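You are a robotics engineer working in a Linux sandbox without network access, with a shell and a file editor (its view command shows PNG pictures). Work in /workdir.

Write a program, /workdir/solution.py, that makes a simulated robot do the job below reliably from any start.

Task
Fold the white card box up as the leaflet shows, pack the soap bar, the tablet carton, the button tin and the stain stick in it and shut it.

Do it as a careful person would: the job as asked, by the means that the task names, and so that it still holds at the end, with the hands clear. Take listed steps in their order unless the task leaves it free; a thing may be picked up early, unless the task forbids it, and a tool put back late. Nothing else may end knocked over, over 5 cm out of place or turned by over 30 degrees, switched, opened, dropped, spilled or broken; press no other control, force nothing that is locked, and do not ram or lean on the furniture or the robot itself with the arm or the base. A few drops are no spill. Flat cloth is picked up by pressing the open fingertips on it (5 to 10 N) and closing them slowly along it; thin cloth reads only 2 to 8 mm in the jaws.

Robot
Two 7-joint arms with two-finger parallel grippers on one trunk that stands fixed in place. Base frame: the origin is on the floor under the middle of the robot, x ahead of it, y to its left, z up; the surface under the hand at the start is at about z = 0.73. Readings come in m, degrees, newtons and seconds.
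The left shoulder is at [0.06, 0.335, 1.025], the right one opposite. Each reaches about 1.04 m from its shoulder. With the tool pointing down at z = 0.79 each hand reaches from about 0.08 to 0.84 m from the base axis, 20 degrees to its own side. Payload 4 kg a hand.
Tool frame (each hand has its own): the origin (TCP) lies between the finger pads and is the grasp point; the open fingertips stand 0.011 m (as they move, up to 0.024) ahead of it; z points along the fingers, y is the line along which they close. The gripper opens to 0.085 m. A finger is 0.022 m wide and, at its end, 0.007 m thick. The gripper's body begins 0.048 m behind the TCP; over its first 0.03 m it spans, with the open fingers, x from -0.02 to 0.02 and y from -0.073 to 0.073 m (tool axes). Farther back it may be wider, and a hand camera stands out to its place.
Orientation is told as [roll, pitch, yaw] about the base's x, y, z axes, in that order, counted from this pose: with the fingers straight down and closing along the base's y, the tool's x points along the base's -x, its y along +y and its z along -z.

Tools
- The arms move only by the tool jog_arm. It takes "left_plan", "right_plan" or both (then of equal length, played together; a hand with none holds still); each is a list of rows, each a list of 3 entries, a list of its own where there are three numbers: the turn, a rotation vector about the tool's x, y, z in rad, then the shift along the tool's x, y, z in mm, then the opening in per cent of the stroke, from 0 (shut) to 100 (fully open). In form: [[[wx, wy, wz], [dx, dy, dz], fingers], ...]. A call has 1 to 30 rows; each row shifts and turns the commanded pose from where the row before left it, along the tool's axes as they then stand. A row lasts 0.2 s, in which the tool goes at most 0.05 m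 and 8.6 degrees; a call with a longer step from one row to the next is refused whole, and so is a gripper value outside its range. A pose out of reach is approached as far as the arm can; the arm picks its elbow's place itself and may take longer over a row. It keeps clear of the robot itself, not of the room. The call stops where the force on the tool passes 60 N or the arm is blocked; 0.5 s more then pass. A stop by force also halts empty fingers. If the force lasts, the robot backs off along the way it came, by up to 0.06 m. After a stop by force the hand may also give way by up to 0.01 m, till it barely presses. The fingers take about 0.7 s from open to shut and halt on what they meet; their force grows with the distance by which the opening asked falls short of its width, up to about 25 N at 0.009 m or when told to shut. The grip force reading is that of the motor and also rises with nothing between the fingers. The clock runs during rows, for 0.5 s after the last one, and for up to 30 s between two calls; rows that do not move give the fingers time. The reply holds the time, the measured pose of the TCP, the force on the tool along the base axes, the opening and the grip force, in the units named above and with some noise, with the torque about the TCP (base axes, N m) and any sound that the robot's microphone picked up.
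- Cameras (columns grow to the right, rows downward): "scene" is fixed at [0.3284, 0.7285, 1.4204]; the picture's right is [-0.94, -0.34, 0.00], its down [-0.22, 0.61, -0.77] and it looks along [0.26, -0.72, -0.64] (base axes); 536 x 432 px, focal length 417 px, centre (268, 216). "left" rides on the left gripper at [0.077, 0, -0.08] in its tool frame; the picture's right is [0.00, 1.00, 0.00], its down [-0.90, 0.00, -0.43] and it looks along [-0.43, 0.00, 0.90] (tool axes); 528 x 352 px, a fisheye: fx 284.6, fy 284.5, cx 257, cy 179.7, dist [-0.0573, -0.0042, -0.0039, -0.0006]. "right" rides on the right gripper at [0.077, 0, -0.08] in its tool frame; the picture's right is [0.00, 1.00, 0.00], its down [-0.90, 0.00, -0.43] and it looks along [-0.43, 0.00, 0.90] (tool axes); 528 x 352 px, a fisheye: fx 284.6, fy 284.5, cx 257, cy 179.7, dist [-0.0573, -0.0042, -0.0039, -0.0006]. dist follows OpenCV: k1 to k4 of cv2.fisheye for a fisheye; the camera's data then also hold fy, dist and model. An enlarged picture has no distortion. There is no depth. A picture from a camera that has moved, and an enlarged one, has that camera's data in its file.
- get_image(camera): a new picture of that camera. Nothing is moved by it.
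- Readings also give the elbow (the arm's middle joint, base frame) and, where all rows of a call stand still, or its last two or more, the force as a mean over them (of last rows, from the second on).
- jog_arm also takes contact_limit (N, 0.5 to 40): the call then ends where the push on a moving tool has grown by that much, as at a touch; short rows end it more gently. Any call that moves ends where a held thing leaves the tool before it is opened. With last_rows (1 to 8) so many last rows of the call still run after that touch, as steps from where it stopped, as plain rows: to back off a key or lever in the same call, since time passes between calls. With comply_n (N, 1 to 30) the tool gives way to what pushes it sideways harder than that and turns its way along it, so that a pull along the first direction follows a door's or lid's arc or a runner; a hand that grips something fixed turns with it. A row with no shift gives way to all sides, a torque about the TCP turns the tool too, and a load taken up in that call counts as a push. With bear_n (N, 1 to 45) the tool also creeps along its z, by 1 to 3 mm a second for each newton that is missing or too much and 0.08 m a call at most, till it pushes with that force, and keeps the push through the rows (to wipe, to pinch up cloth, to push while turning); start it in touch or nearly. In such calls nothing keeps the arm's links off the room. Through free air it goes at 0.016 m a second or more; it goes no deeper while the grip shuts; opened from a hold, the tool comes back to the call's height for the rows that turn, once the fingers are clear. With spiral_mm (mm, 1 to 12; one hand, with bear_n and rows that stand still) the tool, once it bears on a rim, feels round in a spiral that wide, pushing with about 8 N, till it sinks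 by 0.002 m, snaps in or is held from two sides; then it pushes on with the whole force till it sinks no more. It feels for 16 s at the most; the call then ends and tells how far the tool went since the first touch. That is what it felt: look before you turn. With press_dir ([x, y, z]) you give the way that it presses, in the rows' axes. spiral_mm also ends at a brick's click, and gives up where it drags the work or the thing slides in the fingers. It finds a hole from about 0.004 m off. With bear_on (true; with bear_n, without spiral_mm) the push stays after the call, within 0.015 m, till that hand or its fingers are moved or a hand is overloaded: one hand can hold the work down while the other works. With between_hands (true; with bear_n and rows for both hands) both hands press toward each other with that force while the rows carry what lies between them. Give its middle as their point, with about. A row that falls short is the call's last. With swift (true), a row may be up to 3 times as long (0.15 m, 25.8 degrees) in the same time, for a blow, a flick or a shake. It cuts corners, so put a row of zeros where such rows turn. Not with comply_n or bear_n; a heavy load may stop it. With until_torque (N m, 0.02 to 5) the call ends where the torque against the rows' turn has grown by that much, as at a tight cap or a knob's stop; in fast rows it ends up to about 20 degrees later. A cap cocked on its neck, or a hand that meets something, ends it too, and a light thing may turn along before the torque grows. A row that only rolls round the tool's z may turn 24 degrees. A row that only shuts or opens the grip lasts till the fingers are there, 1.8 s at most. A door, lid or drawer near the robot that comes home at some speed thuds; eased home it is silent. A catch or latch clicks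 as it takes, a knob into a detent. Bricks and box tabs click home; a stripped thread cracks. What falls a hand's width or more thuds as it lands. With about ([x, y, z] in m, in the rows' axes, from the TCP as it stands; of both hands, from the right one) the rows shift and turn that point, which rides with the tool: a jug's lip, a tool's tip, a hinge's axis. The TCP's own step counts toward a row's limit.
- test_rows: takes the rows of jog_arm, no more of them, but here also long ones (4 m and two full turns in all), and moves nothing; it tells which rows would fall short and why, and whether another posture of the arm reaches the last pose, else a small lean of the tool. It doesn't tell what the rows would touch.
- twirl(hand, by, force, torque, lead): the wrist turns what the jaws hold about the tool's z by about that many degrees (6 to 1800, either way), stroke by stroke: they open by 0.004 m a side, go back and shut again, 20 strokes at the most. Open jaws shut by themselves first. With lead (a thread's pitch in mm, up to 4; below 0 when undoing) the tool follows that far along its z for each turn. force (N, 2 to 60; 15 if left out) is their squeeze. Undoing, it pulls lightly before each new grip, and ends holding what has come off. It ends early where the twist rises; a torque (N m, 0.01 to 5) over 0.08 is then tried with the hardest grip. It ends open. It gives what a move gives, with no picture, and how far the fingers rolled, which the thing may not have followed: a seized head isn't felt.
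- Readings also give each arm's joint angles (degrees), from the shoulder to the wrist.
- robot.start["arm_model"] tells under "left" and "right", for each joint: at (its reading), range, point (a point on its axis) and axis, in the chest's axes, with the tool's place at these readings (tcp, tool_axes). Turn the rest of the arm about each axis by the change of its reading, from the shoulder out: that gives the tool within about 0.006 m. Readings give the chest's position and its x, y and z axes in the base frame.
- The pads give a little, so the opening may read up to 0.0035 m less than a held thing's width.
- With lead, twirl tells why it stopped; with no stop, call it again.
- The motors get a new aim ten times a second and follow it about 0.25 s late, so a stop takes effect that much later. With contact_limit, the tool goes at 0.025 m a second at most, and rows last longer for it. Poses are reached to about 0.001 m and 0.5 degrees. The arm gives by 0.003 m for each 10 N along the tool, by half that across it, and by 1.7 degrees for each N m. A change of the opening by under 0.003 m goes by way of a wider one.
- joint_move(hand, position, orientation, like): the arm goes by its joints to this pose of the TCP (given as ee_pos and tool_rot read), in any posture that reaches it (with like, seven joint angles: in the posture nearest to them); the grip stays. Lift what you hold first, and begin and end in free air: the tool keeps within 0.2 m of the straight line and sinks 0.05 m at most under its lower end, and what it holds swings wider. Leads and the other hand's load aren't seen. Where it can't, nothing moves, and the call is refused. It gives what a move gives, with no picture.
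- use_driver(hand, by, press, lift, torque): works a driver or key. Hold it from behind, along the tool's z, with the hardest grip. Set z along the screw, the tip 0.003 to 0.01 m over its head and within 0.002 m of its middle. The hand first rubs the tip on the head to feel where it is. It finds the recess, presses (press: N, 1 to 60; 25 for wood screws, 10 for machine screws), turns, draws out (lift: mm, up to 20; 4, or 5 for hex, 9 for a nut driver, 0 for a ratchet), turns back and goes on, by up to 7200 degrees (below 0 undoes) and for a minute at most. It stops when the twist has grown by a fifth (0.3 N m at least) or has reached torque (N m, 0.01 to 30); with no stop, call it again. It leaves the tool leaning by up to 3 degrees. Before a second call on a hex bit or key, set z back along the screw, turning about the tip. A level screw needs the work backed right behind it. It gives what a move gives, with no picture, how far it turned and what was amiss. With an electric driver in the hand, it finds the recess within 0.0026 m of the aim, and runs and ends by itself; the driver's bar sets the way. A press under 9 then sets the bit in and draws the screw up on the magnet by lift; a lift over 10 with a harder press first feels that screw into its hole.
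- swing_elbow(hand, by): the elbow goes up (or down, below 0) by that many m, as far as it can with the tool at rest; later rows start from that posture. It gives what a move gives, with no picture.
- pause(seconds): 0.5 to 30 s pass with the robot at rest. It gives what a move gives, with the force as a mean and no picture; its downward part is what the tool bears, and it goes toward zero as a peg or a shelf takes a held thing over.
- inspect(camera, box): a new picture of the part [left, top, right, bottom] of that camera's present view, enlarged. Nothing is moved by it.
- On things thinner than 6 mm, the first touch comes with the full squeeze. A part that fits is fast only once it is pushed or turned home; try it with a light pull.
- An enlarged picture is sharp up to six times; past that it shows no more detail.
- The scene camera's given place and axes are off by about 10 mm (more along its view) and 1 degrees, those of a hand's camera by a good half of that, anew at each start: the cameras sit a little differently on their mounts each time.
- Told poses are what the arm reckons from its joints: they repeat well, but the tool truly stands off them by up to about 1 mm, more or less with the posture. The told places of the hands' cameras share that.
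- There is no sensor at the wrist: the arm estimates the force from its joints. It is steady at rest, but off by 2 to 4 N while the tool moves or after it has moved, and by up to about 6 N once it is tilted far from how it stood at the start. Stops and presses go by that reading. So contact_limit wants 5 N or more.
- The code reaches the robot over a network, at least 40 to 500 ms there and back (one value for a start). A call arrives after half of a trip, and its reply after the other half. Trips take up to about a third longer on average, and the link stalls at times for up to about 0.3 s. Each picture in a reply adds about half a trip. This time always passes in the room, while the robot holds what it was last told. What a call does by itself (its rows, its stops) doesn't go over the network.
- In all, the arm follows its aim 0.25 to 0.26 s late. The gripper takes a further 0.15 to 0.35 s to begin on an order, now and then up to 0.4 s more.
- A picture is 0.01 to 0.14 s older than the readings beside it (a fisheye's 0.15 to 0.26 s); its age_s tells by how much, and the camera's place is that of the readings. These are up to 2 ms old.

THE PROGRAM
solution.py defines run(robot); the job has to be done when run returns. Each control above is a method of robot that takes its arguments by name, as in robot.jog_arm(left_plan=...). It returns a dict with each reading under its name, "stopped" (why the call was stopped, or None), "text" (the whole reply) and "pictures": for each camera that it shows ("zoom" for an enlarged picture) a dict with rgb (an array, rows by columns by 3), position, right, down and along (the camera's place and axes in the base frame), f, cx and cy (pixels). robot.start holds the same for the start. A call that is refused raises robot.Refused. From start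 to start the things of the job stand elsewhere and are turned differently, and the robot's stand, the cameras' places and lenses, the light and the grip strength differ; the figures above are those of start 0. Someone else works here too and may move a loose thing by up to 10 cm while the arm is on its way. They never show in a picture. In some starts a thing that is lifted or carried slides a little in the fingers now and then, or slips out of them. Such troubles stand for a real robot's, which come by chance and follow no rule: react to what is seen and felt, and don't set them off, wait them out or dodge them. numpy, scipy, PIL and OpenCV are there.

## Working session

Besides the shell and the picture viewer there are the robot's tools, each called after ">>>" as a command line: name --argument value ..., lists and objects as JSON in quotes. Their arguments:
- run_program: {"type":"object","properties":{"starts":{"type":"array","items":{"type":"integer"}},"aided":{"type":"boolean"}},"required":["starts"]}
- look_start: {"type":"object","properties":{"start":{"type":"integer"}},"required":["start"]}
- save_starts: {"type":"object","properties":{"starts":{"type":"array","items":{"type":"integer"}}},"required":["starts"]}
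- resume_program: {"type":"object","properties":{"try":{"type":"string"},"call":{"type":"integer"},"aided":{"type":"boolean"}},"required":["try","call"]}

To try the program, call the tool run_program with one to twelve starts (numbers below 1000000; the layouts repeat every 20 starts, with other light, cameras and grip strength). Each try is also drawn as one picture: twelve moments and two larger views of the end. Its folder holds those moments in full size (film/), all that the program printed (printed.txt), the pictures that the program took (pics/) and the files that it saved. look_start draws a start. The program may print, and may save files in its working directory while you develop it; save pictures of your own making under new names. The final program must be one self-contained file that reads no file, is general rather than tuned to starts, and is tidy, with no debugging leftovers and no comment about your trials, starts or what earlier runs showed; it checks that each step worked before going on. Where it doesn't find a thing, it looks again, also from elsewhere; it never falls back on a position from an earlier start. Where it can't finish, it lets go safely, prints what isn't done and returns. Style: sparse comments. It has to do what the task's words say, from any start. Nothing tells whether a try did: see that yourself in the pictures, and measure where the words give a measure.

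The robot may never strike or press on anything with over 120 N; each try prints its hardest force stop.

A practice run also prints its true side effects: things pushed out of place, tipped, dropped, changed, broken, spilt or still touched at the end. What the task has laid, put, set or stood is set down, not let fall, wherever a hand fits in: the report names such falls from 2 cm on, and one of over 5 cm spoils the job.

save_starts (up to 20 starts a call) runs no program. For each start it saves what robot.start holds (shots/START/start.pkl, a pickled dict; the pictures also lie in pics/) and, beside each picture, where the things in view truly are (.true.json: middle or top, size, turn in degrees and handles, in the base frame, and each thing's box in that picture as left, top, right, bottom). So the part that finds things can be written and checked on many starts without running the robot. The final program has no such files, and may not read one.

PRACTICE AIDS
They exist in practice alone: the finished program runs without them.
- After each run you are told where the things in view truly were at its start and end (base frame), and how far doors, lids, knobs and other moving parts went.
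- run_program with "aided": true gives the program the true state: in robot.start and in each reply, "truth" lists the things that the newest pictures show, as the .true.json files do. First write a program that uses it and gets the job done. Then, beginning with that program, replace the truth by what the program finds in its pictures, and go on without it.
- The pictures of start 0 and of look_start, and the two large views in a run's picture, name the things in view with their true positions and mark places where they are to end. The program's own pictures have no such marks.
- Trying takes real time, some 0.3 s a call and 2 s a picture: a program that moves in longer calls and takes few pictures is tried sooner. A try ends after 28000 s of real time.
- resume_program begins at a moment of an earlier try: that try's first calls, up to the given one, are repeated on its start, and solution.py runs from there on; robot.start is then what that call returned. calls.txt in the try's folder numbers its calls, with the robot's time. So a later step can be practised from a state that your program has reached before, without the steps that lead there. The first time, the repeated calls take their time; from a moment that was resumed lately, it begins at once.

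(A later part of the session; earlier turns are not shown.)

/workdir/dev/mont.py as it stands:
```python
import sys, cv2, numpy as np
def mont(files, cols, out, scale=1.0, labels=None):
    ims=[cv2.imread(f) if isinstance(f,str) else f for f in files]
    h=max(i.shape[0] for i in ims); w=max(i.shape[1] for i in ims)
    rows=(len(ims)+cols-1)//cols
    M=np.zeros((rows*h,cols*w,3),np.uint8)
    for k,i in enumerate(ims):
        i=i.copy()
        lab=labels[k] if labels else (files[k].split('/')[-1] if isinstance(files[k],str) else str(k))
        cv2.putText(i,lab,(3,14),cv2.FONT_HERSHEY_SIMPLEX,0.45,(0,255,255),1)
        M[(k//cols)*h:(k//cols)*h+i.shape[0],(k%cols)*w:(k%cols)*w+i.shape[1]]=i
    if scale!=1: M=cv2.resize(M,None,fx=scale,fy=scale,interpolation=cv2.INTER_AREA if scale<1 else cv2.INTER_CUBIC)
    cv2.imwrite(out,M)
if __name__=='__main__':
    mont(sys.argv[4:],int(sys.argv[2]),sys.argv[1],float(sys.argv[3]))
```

View /workdir/v/r016.png

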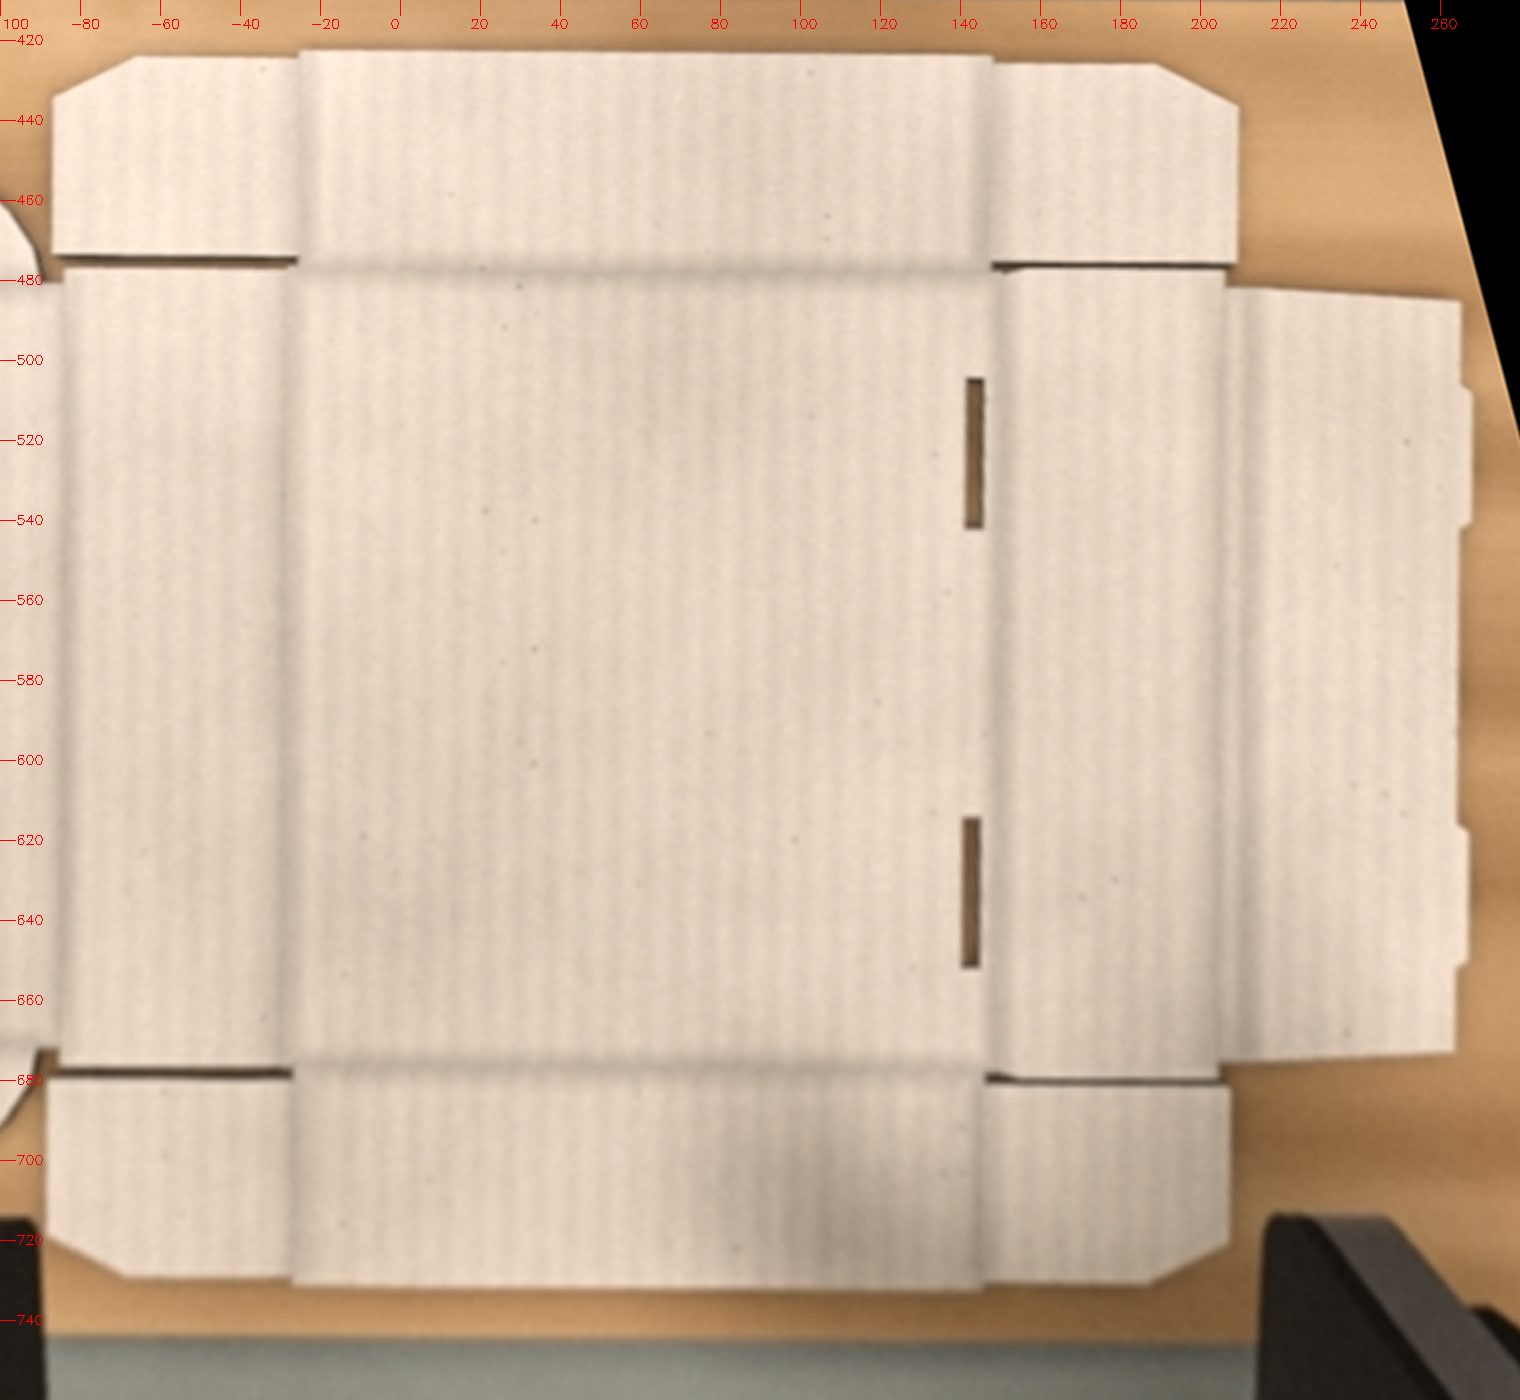

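View /workdir/v/r019.png

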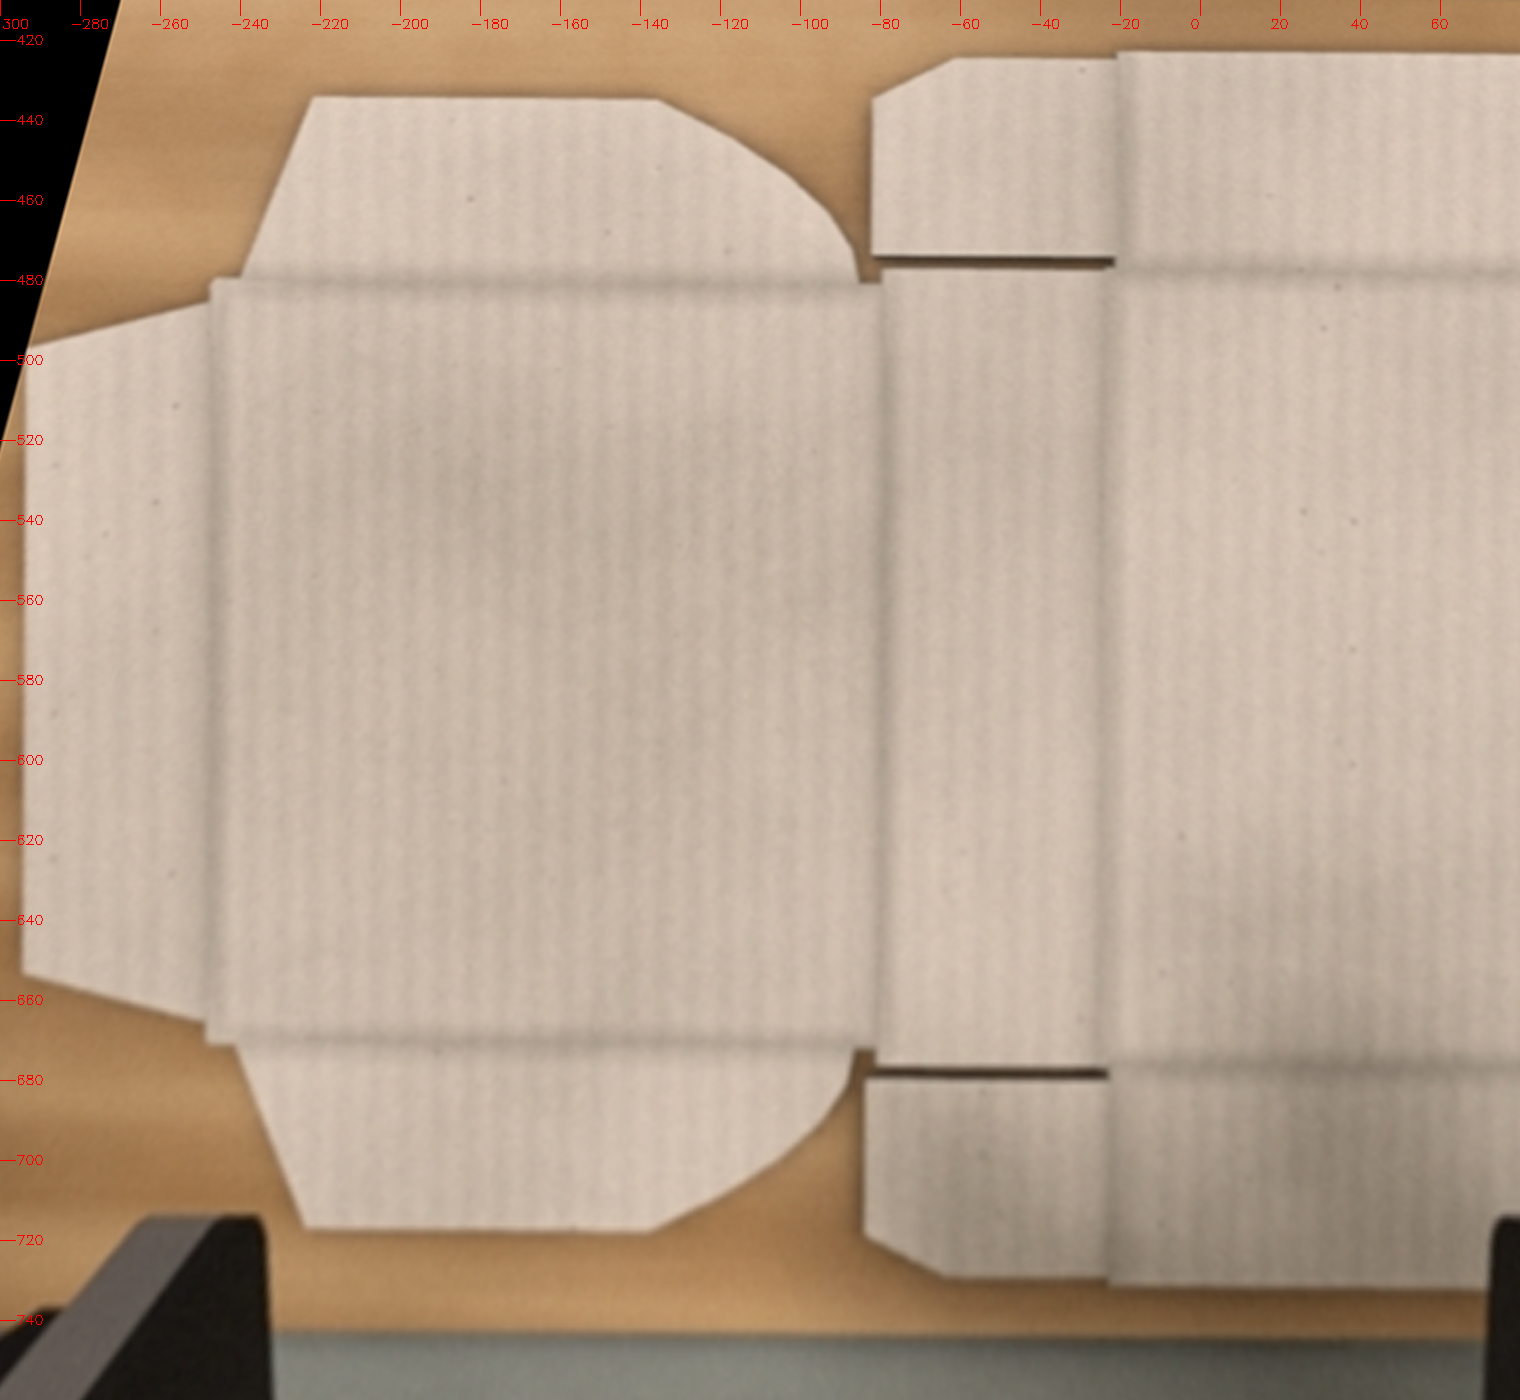

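```bash
cd /workdir; cat > dev/lib.py <<'E'
import numpy as np, json, cv2
from scipy.spatial.transform import Rotation as Rot
R0=np.diag([-1.,1,-1])
A=np.array
def rx(a): return Rot.from_euler('x',a,degrees=True).as_matrix()
def ry(a): return Rot.from_euler('y',a,degrees=True).as_matrix()
def rz(a): return Rot.from_euler('z',a,degrees=True).as_matrix()
def rpy(r): return Rot.from_euler('xyz',r,degrees=True).as_matrix()@R0
def sind(a): return np.sin(np.radians(a))
def cosd(a): return np.cos(np.radians(a))
LOG=open('log.txt','w')
def log(*a):
    print(*a,file=LOG); LOG.flush()
def f1(v): return '['+' '.join('%.1f'%x for x in v)+']'
SH={'right side':'sN','left side':'sF','right front ear':'efN','left front ear':'efF','right back ear':'ebN','left back ear':'ebF','front wall':'fw','wall top':'wt','inner wall':'iw','back wall':'bw','lid':'lid','right lid wing':'wN','left lid wing':'wF','lid flap':'flap'}
def tip_len(g):
    s=(g*0.85/2-5)/57.15
    return 24-57.15*(1-np.sqrt(1-s*s))
class Bot:
    """poses: mm, base frame"""
    def __init__(s,robot):
        s.r=robot; s.last=robot.start; s.T={}; s.n=0
        s.cmd={}
        for h in('left','right'):
            s.cmd[h]=[*s.meas(h),min(100,round(s.last[h+'_width']/0.00085))]
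        s.note(robot.start)
        s.O=np.zeros(3); s.B=np.eye(3)
    def meas(s,h): return A(s.last[h+'_ee_pos'])*1000,rpy(s.last[h+'_tool_rot'])
    def note(s,r):
        s.seen=set()
        for t in r.get('truth',[]): s.T[t['name']]=t; s.seen.add(t['name'])
    def call(s,name,**k):
        r=getattr(s.r,name)(**k); s.n+=1
        if 'left_ee_pos' in r: s.last=r
        s.note(r)
        return r
    def true_frame(s):
        t=s.T['white card box']; s.O=A(t['centre'])*1000.; s.O[2]=742.
        yaw=t['yaw']%360-180
        a=s.T.get('white card box lid flap')
        if a and abs(s.T['white card box back wall']['now'])<1 and abs(a['centre'][2]-0.743)<0.002:
            d=A(t['centre'])-A(a['centre']); yaw=-np.degrees(np.arctan2(d[0],d[1]))
        s.B=rz(yaw)
    def state(s,tag=''):
        o=[]
        for k,v in SH.items():
            n='white card box '+k
            if n in s.seen: o.append('%s=%.0f'%(v,s.T[n]['now']))
        b=s.T['white card box']
        log('  #%d t=%.0f'%(s.n,s.last['time_s']),tag,' '.join(o),'| box',f1(s.B.T@(A(b['centre'])*1000-s.O)),b['yaw'],b.get('tilt'))
    def hand(s,h,tag=''):
        p,R=s.meas(h); g=s.last[h+'_width']/0.00085
        tip=s.B.T@(p+R[:,2]*tip_len(g)-s.O)
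        e=s.B.T@(p-s.cmd[h][0]); er=np.degrees(Rot.from_matrix(s.B.T@R@s.cmd[h][1].T@s.B).as_rotvec())
        log('     ',h,tag,'tip',f1(tip),'err',f1(e),f1(er),'F',f1(s.last[h+'_contact_force']),'w%.1f'%(s.last[h+'_width']*1000))
    def pose(s,tip,R,g,off=(0,0,0)):
        """TCP pose for a fingertip point given in the box frame"""
        Rw=s.B@R
        return [s.O+s.B@A(tip,float)-Rw@(A(off,float)+A([0,0,tip_len(g)])),Rw,g]
    def rows(s,h,way,step,turn):
        out=[]; p,R,g=s.cmd[h]
        for q,Q,k in way:
            rv=Rot.from_matrix(R.T@Q).as_rotvec()
            n=int(max(np.linalg.norm(q-p)/step,np.degrees(np.linalg.norm(rv))/turn)+0.999) or 1
            for i in range(1,n+1):
                out.append([p+(q-p)*i/n,R@Rot.from_rotvec(rv*i/n).as_matrix(),g+(k-g)*i/n])
            p,R,g=q,Q,k
        return out
    def play(s,ways,step=40,turn=8,resync=False,**opt):
        rows={h:s.rows(h,w,step,turn) for h,w in ways.items()}
        n=max(map(len,rows.values()))
        for h in rows: rows[h]+=[rows[h][-1]]*(n-len(rows[h]))
        for a in range(0,n,30):
            plans={}
            for h in rows:
                p,R,_=s.cmd[h]; pl=[]
                for q,Q,g in rows[h][a:a+30]:
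                    pl.append([Rot.from_matrix(R.T@Q).as_rotvec().tolist(),(R.T@(q-p)).tolist(),float(np.clip(g,0,100))]); p,R=q,Q
                plans[h+'_plan']=pl; s.cmd[h]=[p,R,g]
            r=s.call('jog_arm',**plans,**opt)
            extra=[l for l in r['text'].split('\n') if not any(l.startswith(x) for x in('time_s','left_','right_','chest','truth')) and 'joints allow' not in l]
            if extra or r['stopped']: log('   !!',r['stopped'],extra)
            if r['stopped'] or resync or any('out of reach' in l for l in extra):
                for h in rows: s.cmd[h][:2]=s.meas(h)
                if r['stopped']: break
        return r
    def go(s,h,*way,**k): return s.play({h:list(way)},**k)
    def shift(s,h,d,g=None,**k):
        p,R,g0=s.cmd[h]
        return s.go(h,[p+s.B@A(d,float),R,g0 if g is None else g],**k)
    def still(s,h,n=3,g=None,**k):
        p,R,g0=s.cmd[h]
        return s.go(h,*[[p,R,g0 if g is None else g]]*n,**k)
    def snap(s,name,centre=(0,0,30),half=170,cam='scene'):
        c=s.r.start['pictures'].get(cam) or s.scene
        d=(s.O+s.B@A(centre,float))/1000-c['position']; z=d@c['along']
        u=c['cx']+c['f']*(d@c['right'])/z; v=c['cy']+c['f']*(d@c['down'])/z; w=half/1000*c['f']/z
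        r=s.call('inspect',camera=cam,box=[int(max(0,u-w)),int(max(0,v-w)),int(min(535,u+w)),int(min(431,v+w))])
        cv2.imwrite('s%03d_%s.png'%(s.n,name),r['pictures']['zoom']['rgb'][:,:,::-1])
        s.state(name)
E
cat > dev/mk.sh <<'E'
#!/bin/bash
cd /workdir; cat dev/lib.py "$@" > solution.py; python3 -c "import ast;ast.parse(open('/workdir/solution.py').read())"
E
chmod +x dev/mk.sh
cat > dev/e1.py <<'E'
def run(robot):
    b=Bot(robot); b.true_frame(); b.state('start')
    RH=rx(20)@R0; RL=rx(-10)@R0
    b.play({'right':[b.pose([0,-55,100],RH,0),b.pose([0,-55,12],RH,0)],'left':[b.pose([-168,50,100],RL,0),b.pose([-168,50,15],RL,0)]})
    b.hand('left');b.hand('right'); b.state()
    b.still('right',8,bear_n=15,bear_on=True,press_dir=(b.cmd['right'][1].T@A([0,0,-1.])).tolist())
    b.hand('right','bear')
    b.snap('hold',half=250)
    for i in range(6):
        b.shift('left',[0,0,-2 if i else -10]); b.hand('left'); 
        if abs(b.last['left_contact_force'][2])>5: break
    b.still('left');b.hand('left','still')
    b.call('pause',seconds=1);b.hand('left','pause');b.hand('right')
    b.shift('left',[0,0,2]); b.hand('left')
    for i in range(9):
        b.shift('left',[1,0,0]); b.hand('left'); b.state()
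    for d in([0.5,0,4],[1,0,4],[3,0,5],[10,0,10],[15,0,8],[15,0,5],[10,0,0]):
        b.shift('left',d,step=3); b.hand('left'); b.state()
    b.snap('up',half=200)
    b.shift('left',[-50,0,0]); b.state('released')
    for i in range(3):
        b.call('pause',seconds=5); b.state()
    b.hand('right')
E
dev/mk.sh dev/e1.py
```

```text
(no output)
```

>>> run_program --starts '[2]' --aided true

```text
start 2: the program ran to its end; ended at 50 s after 31 calls; force stops 0; side effects: kit box is still touched; picture: runs/004_start2/film.png
truly, at the start (base frame, m): white card box middle [0.499, 0.145, 0.743], turned -180.0 degrees; soap bar middle [0.49, 0.459, 0.752], turned -67.0 degrees; white card box inside top [0.499, 0.143, 0.745], turned -180.0 degrees; tablet carton middle [0.349, 0.353, 0.752], turned -48.0 degrees; button tin middle [0.493, -0.251, 0.751], turned -135.0 degrees; stain stick middle [0.59, -0.34, 0.752], turned -172.0 degrees; white card box lid flap middle [0.501, -0.18, 0.743], turned to 0.0 degrees (shut 90.0, open 0.0); white card box lid middle [0.501, -0.077, 0.743], turned to 0.0 degrees (shut 90.0, open 0.0); white card box left lid wing middle [0.613, -0.079, 0.743], turned to 0.0 degrees (shut 90.0, open 0.0); white card box front wall middle [0.498, 0.258, 0.743], turned to -0.0 degrees (shut 90.0, open 0.0); white card box wall top middle [0.498, 0.288, 0.743], turned to -0.0 degrees (shut 90.0, open 0.0); white card box inner wall middle [0.498, 0.317, 0.743], turned to -0.0 degrees (shut 90.0, open 0.0); white card box right lid wing middle [0.388, -0.081, 0.743], turned to 0.0 degrees (shut 90.0, open 0.0); white card box right front ear middle [0.375, 0.256, 0.743], turned to -0.0 degrees (shut 90.0,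 open 0.0); white card box back wall middle [0.5, 0.031, 0.743], turned to -0.0 degrees (shut 90.0, open 0.0); white card box left front ear middle [0.621, 0.258, 0.743], turned to -0.0 degrees (shut 90.0, open 0.0)
truly, at the end (base frame, m): white card box middle [0.5, 0.147, 0.743], turned -179.0 degrees; soap bar middle [0.49, 0.459, 0.752], turned -67.0 degrees; white card box inside top [0.501, 0.145, 0.745], turned -179.0 degrees; tablet carton middle [0.35, 0.353, 0.752], turned -48.0 degrees; button tin middle [0.493, -0.251, 0.751], turned -135.0 degrees; stain stick middle [0.591, -0.34, 0.752], turned -172.0 degrees; laundry kit board middle [0.5, 0.073, 0.736], turned -90.0 degrees; white card box back wall middle [0.502, 0.033, 0.743], turned to 0.1 degrees (shut 90.0, open 0.0); white card box right side middle [0.377, 0.145, 0.744], turned to 1.2 degrees (shut 90.0, open 0.0); white card box right front ear middle [0.376, 0.258, 0.744], turned to -0.0 degrees (shut 90.0, open 0.0); white card box left back ear middle [0.625, 0.035, 0.743], turned to 0.1 degrees (shut 90.0, open 0.0); white card box right back ear middle [0.379, 0.033, 0.744], turned to 0.0 degrees (shut 90.0, open 0.0); white card box left side middle [0.624, 0.148, 0.743], turned to 0.0 degrees (shut 90.0, open 0.0); white card box lid middle [0.503, -0.075, 0.743], turned to -0.0 degrees (shut 90.0, open 0.0); white card box front wall middle [0.499, 0.26, 0.743], turned to -0.0 degrees (shut 90.0, open 0.0); white card box wall top middle [0.499, 0.29, 0.743], turned to -0.0 degrees (shut 90.0, open 0.0)
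truly, parts that move: white card box lid flap turns from 90 (shut) to 0 (open) degrees: 0 at the start, 0 to 0 on the way, 0 at the end; white card box lid turns from 90 (shut) to 0 (open) degrees: 0 at the start, 0 to 0 on the way, -0 at the end; white card box left lid wing turns from 90 (shut) to 0 (open) degrees: 0 at the start, 0 to 0 on the way, 0 at the end; white card box front wall turns from 90 (shut) to 0 (open) degrees: -0 at the start, -0 to -0 on the way, -0 at the end; white card box wall top turns from 90 (shut) to 0 (open) degrees: -0 at the start, -0 to -0 on the way, -0 at the end; white card box inner wall turns from 90 (shut) to 0 (open) degrees: -0 at the start, -0 to -0 on the way, -0 at the end; white card box right lid wing turns from 90 (shut) to 0 (open) degrees: 0 at the start, 0 to 0 on the way, 0 at the end; white card box right front ear turns from 90 (shut) to 0 (open) degrees: -0 at the start, -0 to -0 on the way, -0 at the end
```

```bash
cd /workdir; cat > dev/last.sh <<'E'
#!/bin/bash
cd /workdir; d=$(ls -d runs/* | sort -V | tail -1); echo $d; cat $d/log.txt 2>/dev/null || find $d -name log.txt -exec cat {} \;
fs=$(find $d -maxdepth 2 -name 's[0-9]*.png' | sort); [ -n "$fs" ] && python3 dev/mont.py v/a.png ${1:-3} ${2:-1} $fs
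E
chmod +x dev/last.sh; dev/last.sh; ls runs/004*
```

```text
runs/004_start2
  #0 t=0 start efN=-0 efF=-0 fw=-0 wt=-0 iw=-0 bw=-0 lid=0 wN=0 wF=0 flap=0 | box [0.0 0.0 1.0] -180.0 0
      left  tip [-168.3 49.8 15.4] err [-0.3 -0.2 0.4] [-0.1 0.0 -0.3] F [0.8 -0.4 2.0] w0.0
      right  tip [-0.4 -54.6 12.9] err [-0.4 0.3 0.9] [0.2 0.0 0.1] F [-0.5 1.3 0.9] w0.0
  #1 t=3  sN=0 sF=0 efN=-0 ebN=0 ebF=0 fw=-0 wt=-0 bw=-0 lid=0 | box [0.0 0.0 1.0] -180.0 0
      right bear tip [0.0 -55.3 2.8] err [0.0 -0.4 -9.2] [0.2 -0.1 0.1] F [-4.2 -3.0 14.8] w0.0
  #3 t=5 hold sN=0 sF=0 efN=-0 ebN=0 ebF=0 fw=-0 wt=-0 bw=0 lid=-0 | box [0.0 0.0 1.0] -180.0 0
      left  tip [-168.2 50.1 5.6] err [-0.2 0.1 0.6] [-0.1 0.0 -0.2] F [0.9 -0.1 1.7] w0.0
      left  tip [-167.8 49.7 3.6] err [0.2 -0.3 0.6] [-0.0 0.0 -0.2] F [1.4 -0.5 1.0] w0.0
      left  tip [-167.8 49.3 1.3] err [0.1 -0.7 0.3] [-0.1 -0.1 -0.2] F [0.8 -0.2 1.6] w0.0
      left  tip [-167.4 49.4 0.9] err [0.5 -0.6 1.9] [-0.0 -0.2 -0.2] F [1.4 0.1 5.1] w0.0
      left still tip [-167.4 49.4 0.9] err [0.5 -0.6 1.9] [-0.0 -0.2 -0.2] F [1.3 0.1 4.9] w0.0
      left pause tip [-167.4 49.4 0.9] err [0.5 -0.6 1.9] [-0.0 -0.2 -0.2] F [1.3 0.1 4.8] w0.0
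      right  tip [0.4 -54.8 2.7] err [0.3 0.1 -9.3] [0.3 -0.2 0.1] F [-3.0 -1.9 14.9] w0.0
      left  tip [-167.5 49.4 1.0] err [0.4 -0.6 -0.0] [-0.0 -0.1 -0.2] F [0.6 -0.2 0.9] w0.0
      left  tip [-166.5 49.8 1.1] err [0.4 -0.2 0.1] [-0.0 -0.1 -0.2] F [0.7 -0.6 1.1] w0.0
  #11 t=14  sN=0 sF=0 efN=-0 ebN=0 ebF=0 fw=-0 wt=-0 bw=0 lid=-0 | box [1.0 1.0 1.0] -180.0 0
      left  tip [-165.8 49.4 1.4] err [0.1 -0.6 0.4] [-0.0 -0.1 -0.2] F [0.4 -0.9 1.1] w0.0
  #12 t=15  sN=0 sF=0 efN=-0 ebN=0 ebF=0 fw=-0 wt=-0 bw=0 lid=-0 | box [1.0 1.0 1.0] -180.0 0
      left  tip [-164.9 49.7 1.6] err [0.0 -0.3 0.6] [-0.0 -0.1 -0.2] F [0.3 0.2 0.5] w0.0
  #13 t=16  sN=0 sF=0 efN=-0 ebN=0 ebF=0 fw=-0 wt=-0 bw=0 lid=-0 | box [1.0 1.0 1.0] -180.0 0
      left  tip [-163.8 49.3 1.4] err [0.1 -0.7 0.4] [-0.0 -0.1 -0.2] F [0.0 0.0 0.6] w0.0
  #14 t=17  sN=0 sF=0 efN=-0 ebN=0 ebF=0 fw=-0 wt=-0 bw=0 lid=-0 | box [1.0 1.0 1.0] -180.0 0
      left  tip [-162.8 49.8 1.5] err [0.1 -0.2 0.5] [-0.0 -0.1 -0.2] F [-0.3 -0.7 0.1] w0.0
  #15 t=18  sN=0 sF=0 efN=-0 ebN=0 ebF=0 fw=-0 wt=-0 bw=0 lid=-0 | box [1.0 1.0 1.0] -180.0 0
      left  tip [-162.2 49.5 2.0] err [-0.3 -0.5 1.0] [-0.0 -0.1 -0.2] F [0.2 -0.6 0.4] w0.0
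  #16 t=19  sN=0 sF=0 efN=-0 ebN=0 ebF=0 fw=-0 wt=-0 bw=0 lid=-0 | box [1.0 1.0 1.0] -180.0 0
      left  tip [-160.9 49.6 1.7] err [0.0 -0.4 0.7] [-0.0 -0.1 -0.2] F [0.7 0.0 0.4] w0.0
  #17 t=20  sN=0 sF=0 efN=-0 ebN=0 ebF=0 fw=-0 wt=-0 bw=0 lid=-0 | box [1.0 1.0 1.0] -180.0 0
      left  tip [-160.3 49.1 0.8] err [-0.3 -0.9 -0.2] [-0.0 0.0 -0.2] F [0.5 0.3 0.7] w0.0
  #18 t=20  sN=0 sF=0 efN=-0 ebN=0 ebF=0 fw=-0 wt=-0 bw=0 lid=-0 | box [1.0 1.0 1.0] -180.0 0
      left  tip [-158.9 49.7 1.1] err [0.0 -0.3 0.1] [-0.0 -0.1 -0.2] F [-0.7 0.0 0.4] w0.0
  #19 t=21  sN=0 sF=0 efN=-0 ebN=0 ebF=0 fw=-0 wt=-0 bw=0 lid=-0 | box [1.0 1.0 1.0] -180.0 0
      left  tip [-157.9 49.8 5.4] err [0.5 -0.2 0.4] [-0.0 -0.1 -0.2] F [0.9 0.2 -1.5] w0.0
  #20 t=22  sN=1 sF=0 efN=-0 ebN=0 ebF=0 fw=-0 wt=-0 bw=0 lid=-0 | box [1.0 1.0 1.0] -180.0 0
      left  tip [-157.0 49.9 9.5] err [0.4 -0.1 0.5] [-0.0 -0.1 -0.2] F [0.2 -1.1 -1.5] w0.0
  #21 t=24  sN=1 sF=0 efN=-0 ebN=0 ebF=0 fw=-0 wt=-0 bw=0 lid=-0 | box [1.0 1.0 1.0] -180.0 0
      left  tip [-154.4 50.1 15.1] err [0.0 0.1 1.1] [-0.0 -0.1 -0.2] F [0.7 -0.4 -1.7] w0.0
  #22 t=25  sN=1 sF=0 efN=-0 ebN=0 ebF=0 fw=-0 wt=-0 bw=0 lid=-0 | box [1.0 1.0 1.0] -180.0 0
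      left  tip [-144.3 50.0 24.4] err [0.1 -0.0 0.4] [-0.0 -0.1 -0.3] F [0.1 0.7 -0.1] w0.0
  #23 t=26  sN=1 sF=0 efN=-0 ebN=0 ebF=0 fw=-0 wt=-0 bw=0 lid=-0 | box [1.0 1.0 1.0] -180.0 0
      left  tip [-129.2 49.8 32.5] err [0.2 -0.2 0.5] [-0.0 -0.1 -0.2] F [0.6 0.1 1.3] w0.0
  #24 t=28  sN=1 sF=0 efN=-0 ebN=0 ebF=0 fw=-0 wt=-0 bw=0 lid=-0 | box [1.0 1.0 1.0] -180.0 0
      left  tip [-114.4 50.4 37.6] err [0.1 0.4 0.6] [-0.0 0.0 -0.2] F [0.0 1.0 -0.5] w0.0
  #25 t=30  sN=1 sF=0 efN=-0 ebN=0 ebF=0 fw=-0 wt=-0 bw=0 lid=-0 | box [1.0 1.0 1.0] -179.0 0
      left  tip [-104.2 50.9 37.4] err [0.3 0.9 0.4] [-0.1 0.0 -0.2] F [-0.9 0.4 -0.4] w0.0
  #26 t=32  sN=1 sF=0 efN=-0 ebN=0 ebF=0 fw=-0 wt=-0 bw=0 lid=-0 | box [1.0 1.0 1.0] -179.0 0
  #27 t=32 up sN=1 sF=0 efN=-0 ebN=0 ebF=0 fw=-0 wt=-0 bw=0 lid=-0 | box [1.0 1.0 1.0] -179.0 0
  #28 t=33 released sN=1 sF=0 efN=-0 ebN=0 ebF=0 fw=-0 wt=-0 bw=0 lid=-0 | box [1.0 1.0 1.0] -179.0 0
  #29 t=39  sN=1 sF=0 efN=-0 ebN=0 ebF=0 fw=-0 wt=-0 bw=0 lid=-0 | box [1.0 1.0 1.0] -179.0 0
  #30 t=44  sN=1 sF=0 efN=-0 ebN=0 ebF=0 fw=-0 wt=-0 bw=0 lid=-0 | box [1.0 2.0 1.0] -179.0 0
  #31 t=50  sN=1 sF=0 efN=-0 ebN=0 ebF=0 fw=-0 wt=-0 bw=0 lid=-0 | box [1.0 2.0 1.0] -179.0 0
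      right  tip [1.8 -53.3 2.7] err [1.6 1.5 -9.3] [0.5 -0.4 0.1] F [-1.0 -0.5 15.2] w0.0
calls.txt
film
film.png
log.txt
pics
printed.txt
s003_hold.png
s027_up.png
solution.py
```

View /workdir/v/a.png

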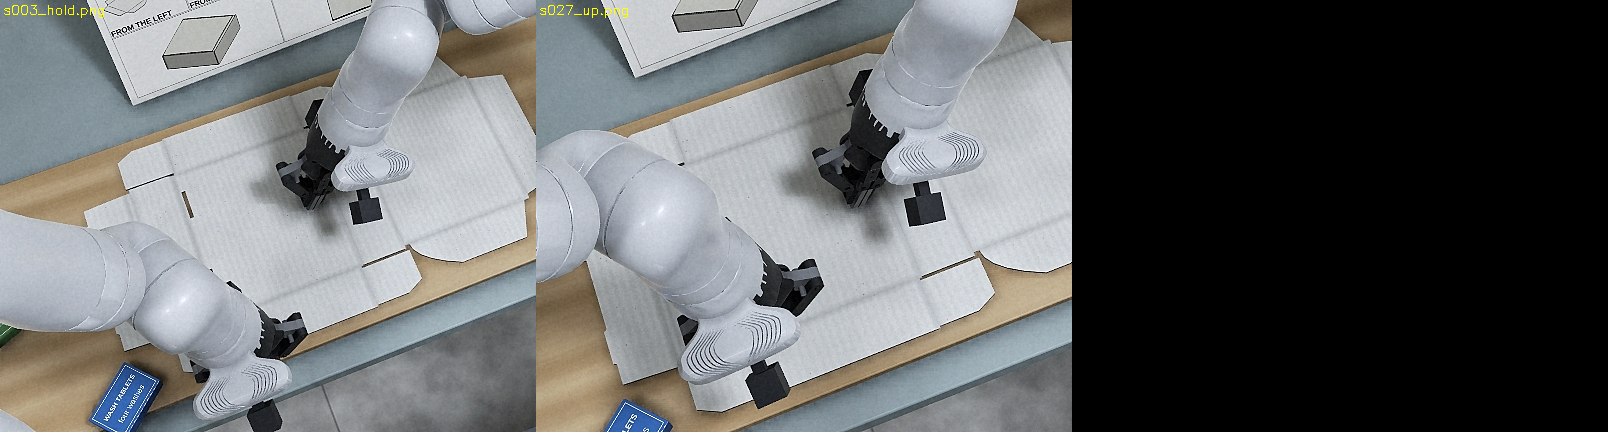

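View /workdir/runs/004_start2/film.png

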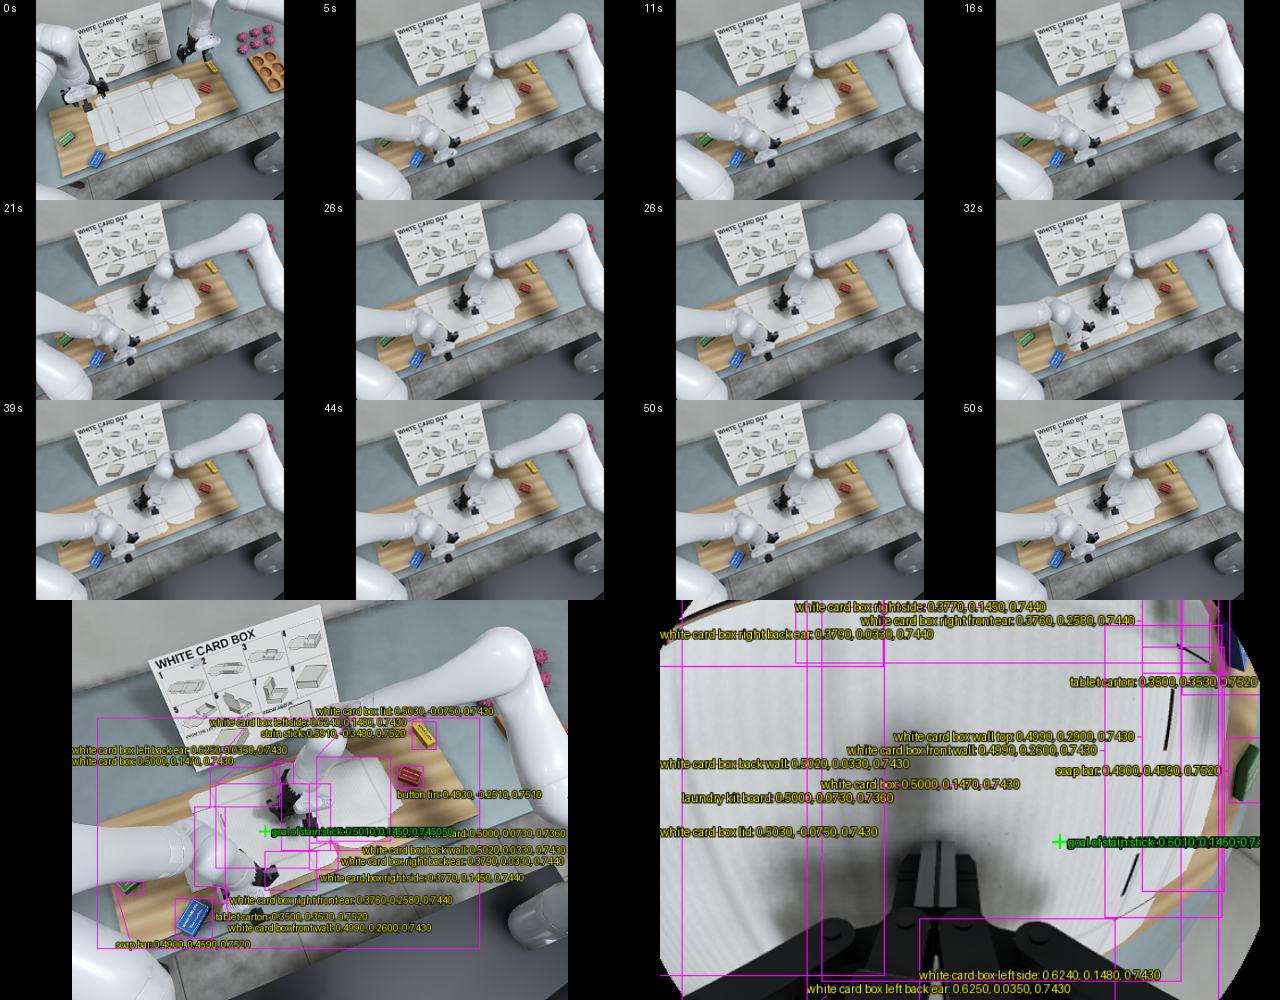

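```bash
cd /workdir; cat > dev/e2.py <<'E'
def frame(z,x):
    z=A(z,float); z/=np.linalg.norm(z); x=A(x,float); x=x-z*(x@z); x/=np.linalg.norm(x)
    return np.stack([x,np.cross(z,x),z],1)
def run(robot):
    b=Bot(robot); b.true_frame(); b.state('start')
    key=round(b.O[1])
    if key==61:
        RL=frame([0,-cosd(25.5),-sind(25.5)],[0,0,-1]) 
        RL=frame([0,-cosd(25.5),-sind(25.5)],[0,0,1]) if 1 else RL
        b.play({'left':[[A([480,130,960.]),rx(-60)@R0,100]],'right':[[A([520,-150,900.]),R0,0]]})
        for g,yaw in((0,0),(100,0),(100,90),(0,90)):
            b.go('right',*[[A([520,-150,900.]),rz(yaw)@R0,g]]*3)
            b.hand('left');b.hand('right')
            log(b.meas('right'))
            r=b.call('inspect',camera='left',box=[100,0,400,300])
        return
    RH=rx(20)@R0
    if key==145: RL=rx(0)@R0; g=0; off=(-11,0,0)
    elif key==88: RL=rz(90)@R0; g=0; off=(0,-7,0)
    else: RL=rz(90)@ry(0)@R0; g=40; off=(0,17,0)
    log('off in box',RL@A(off))
    P=lambda x,z: b.pose([x,60,z],RL,g,off)
    b.play({'right':[b.pose([0,-65,100],RH,0),b.pose([0,-65,6],RH,0)],'left':[P(-155,100),P(-155,5)]})
    b.still('right',5,bear_n=15,bear_on=True,press_dir=(b.cmd['right'][1].T@A([0,0,-1.])).tolist())
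    b.go('left',P(-155,0)); b.hand('left')
    for x in(-150,-148,-146,-144):
        b.go('left',P(x,0.3),step=2); b.hand('left'); b.state()
        if b.last['left_contact_force'][0]<-3.5: break
    for d in([0.5,0,4],[1.5,0,5],[3,0,5],[10,0,10],[15,0,6],[15,0,0]):
        b.shift('left',d,step=3); b.hand('left'); b.state()
    b.snap('up',half=200)
    b.shift('left',[-55,0,0]); b.state('released')
    b.call('pause',seconds=3); b.state()
    b.hand('right')
E
dev/mk.sh dev/e2.py
```

```text
(no output)
```

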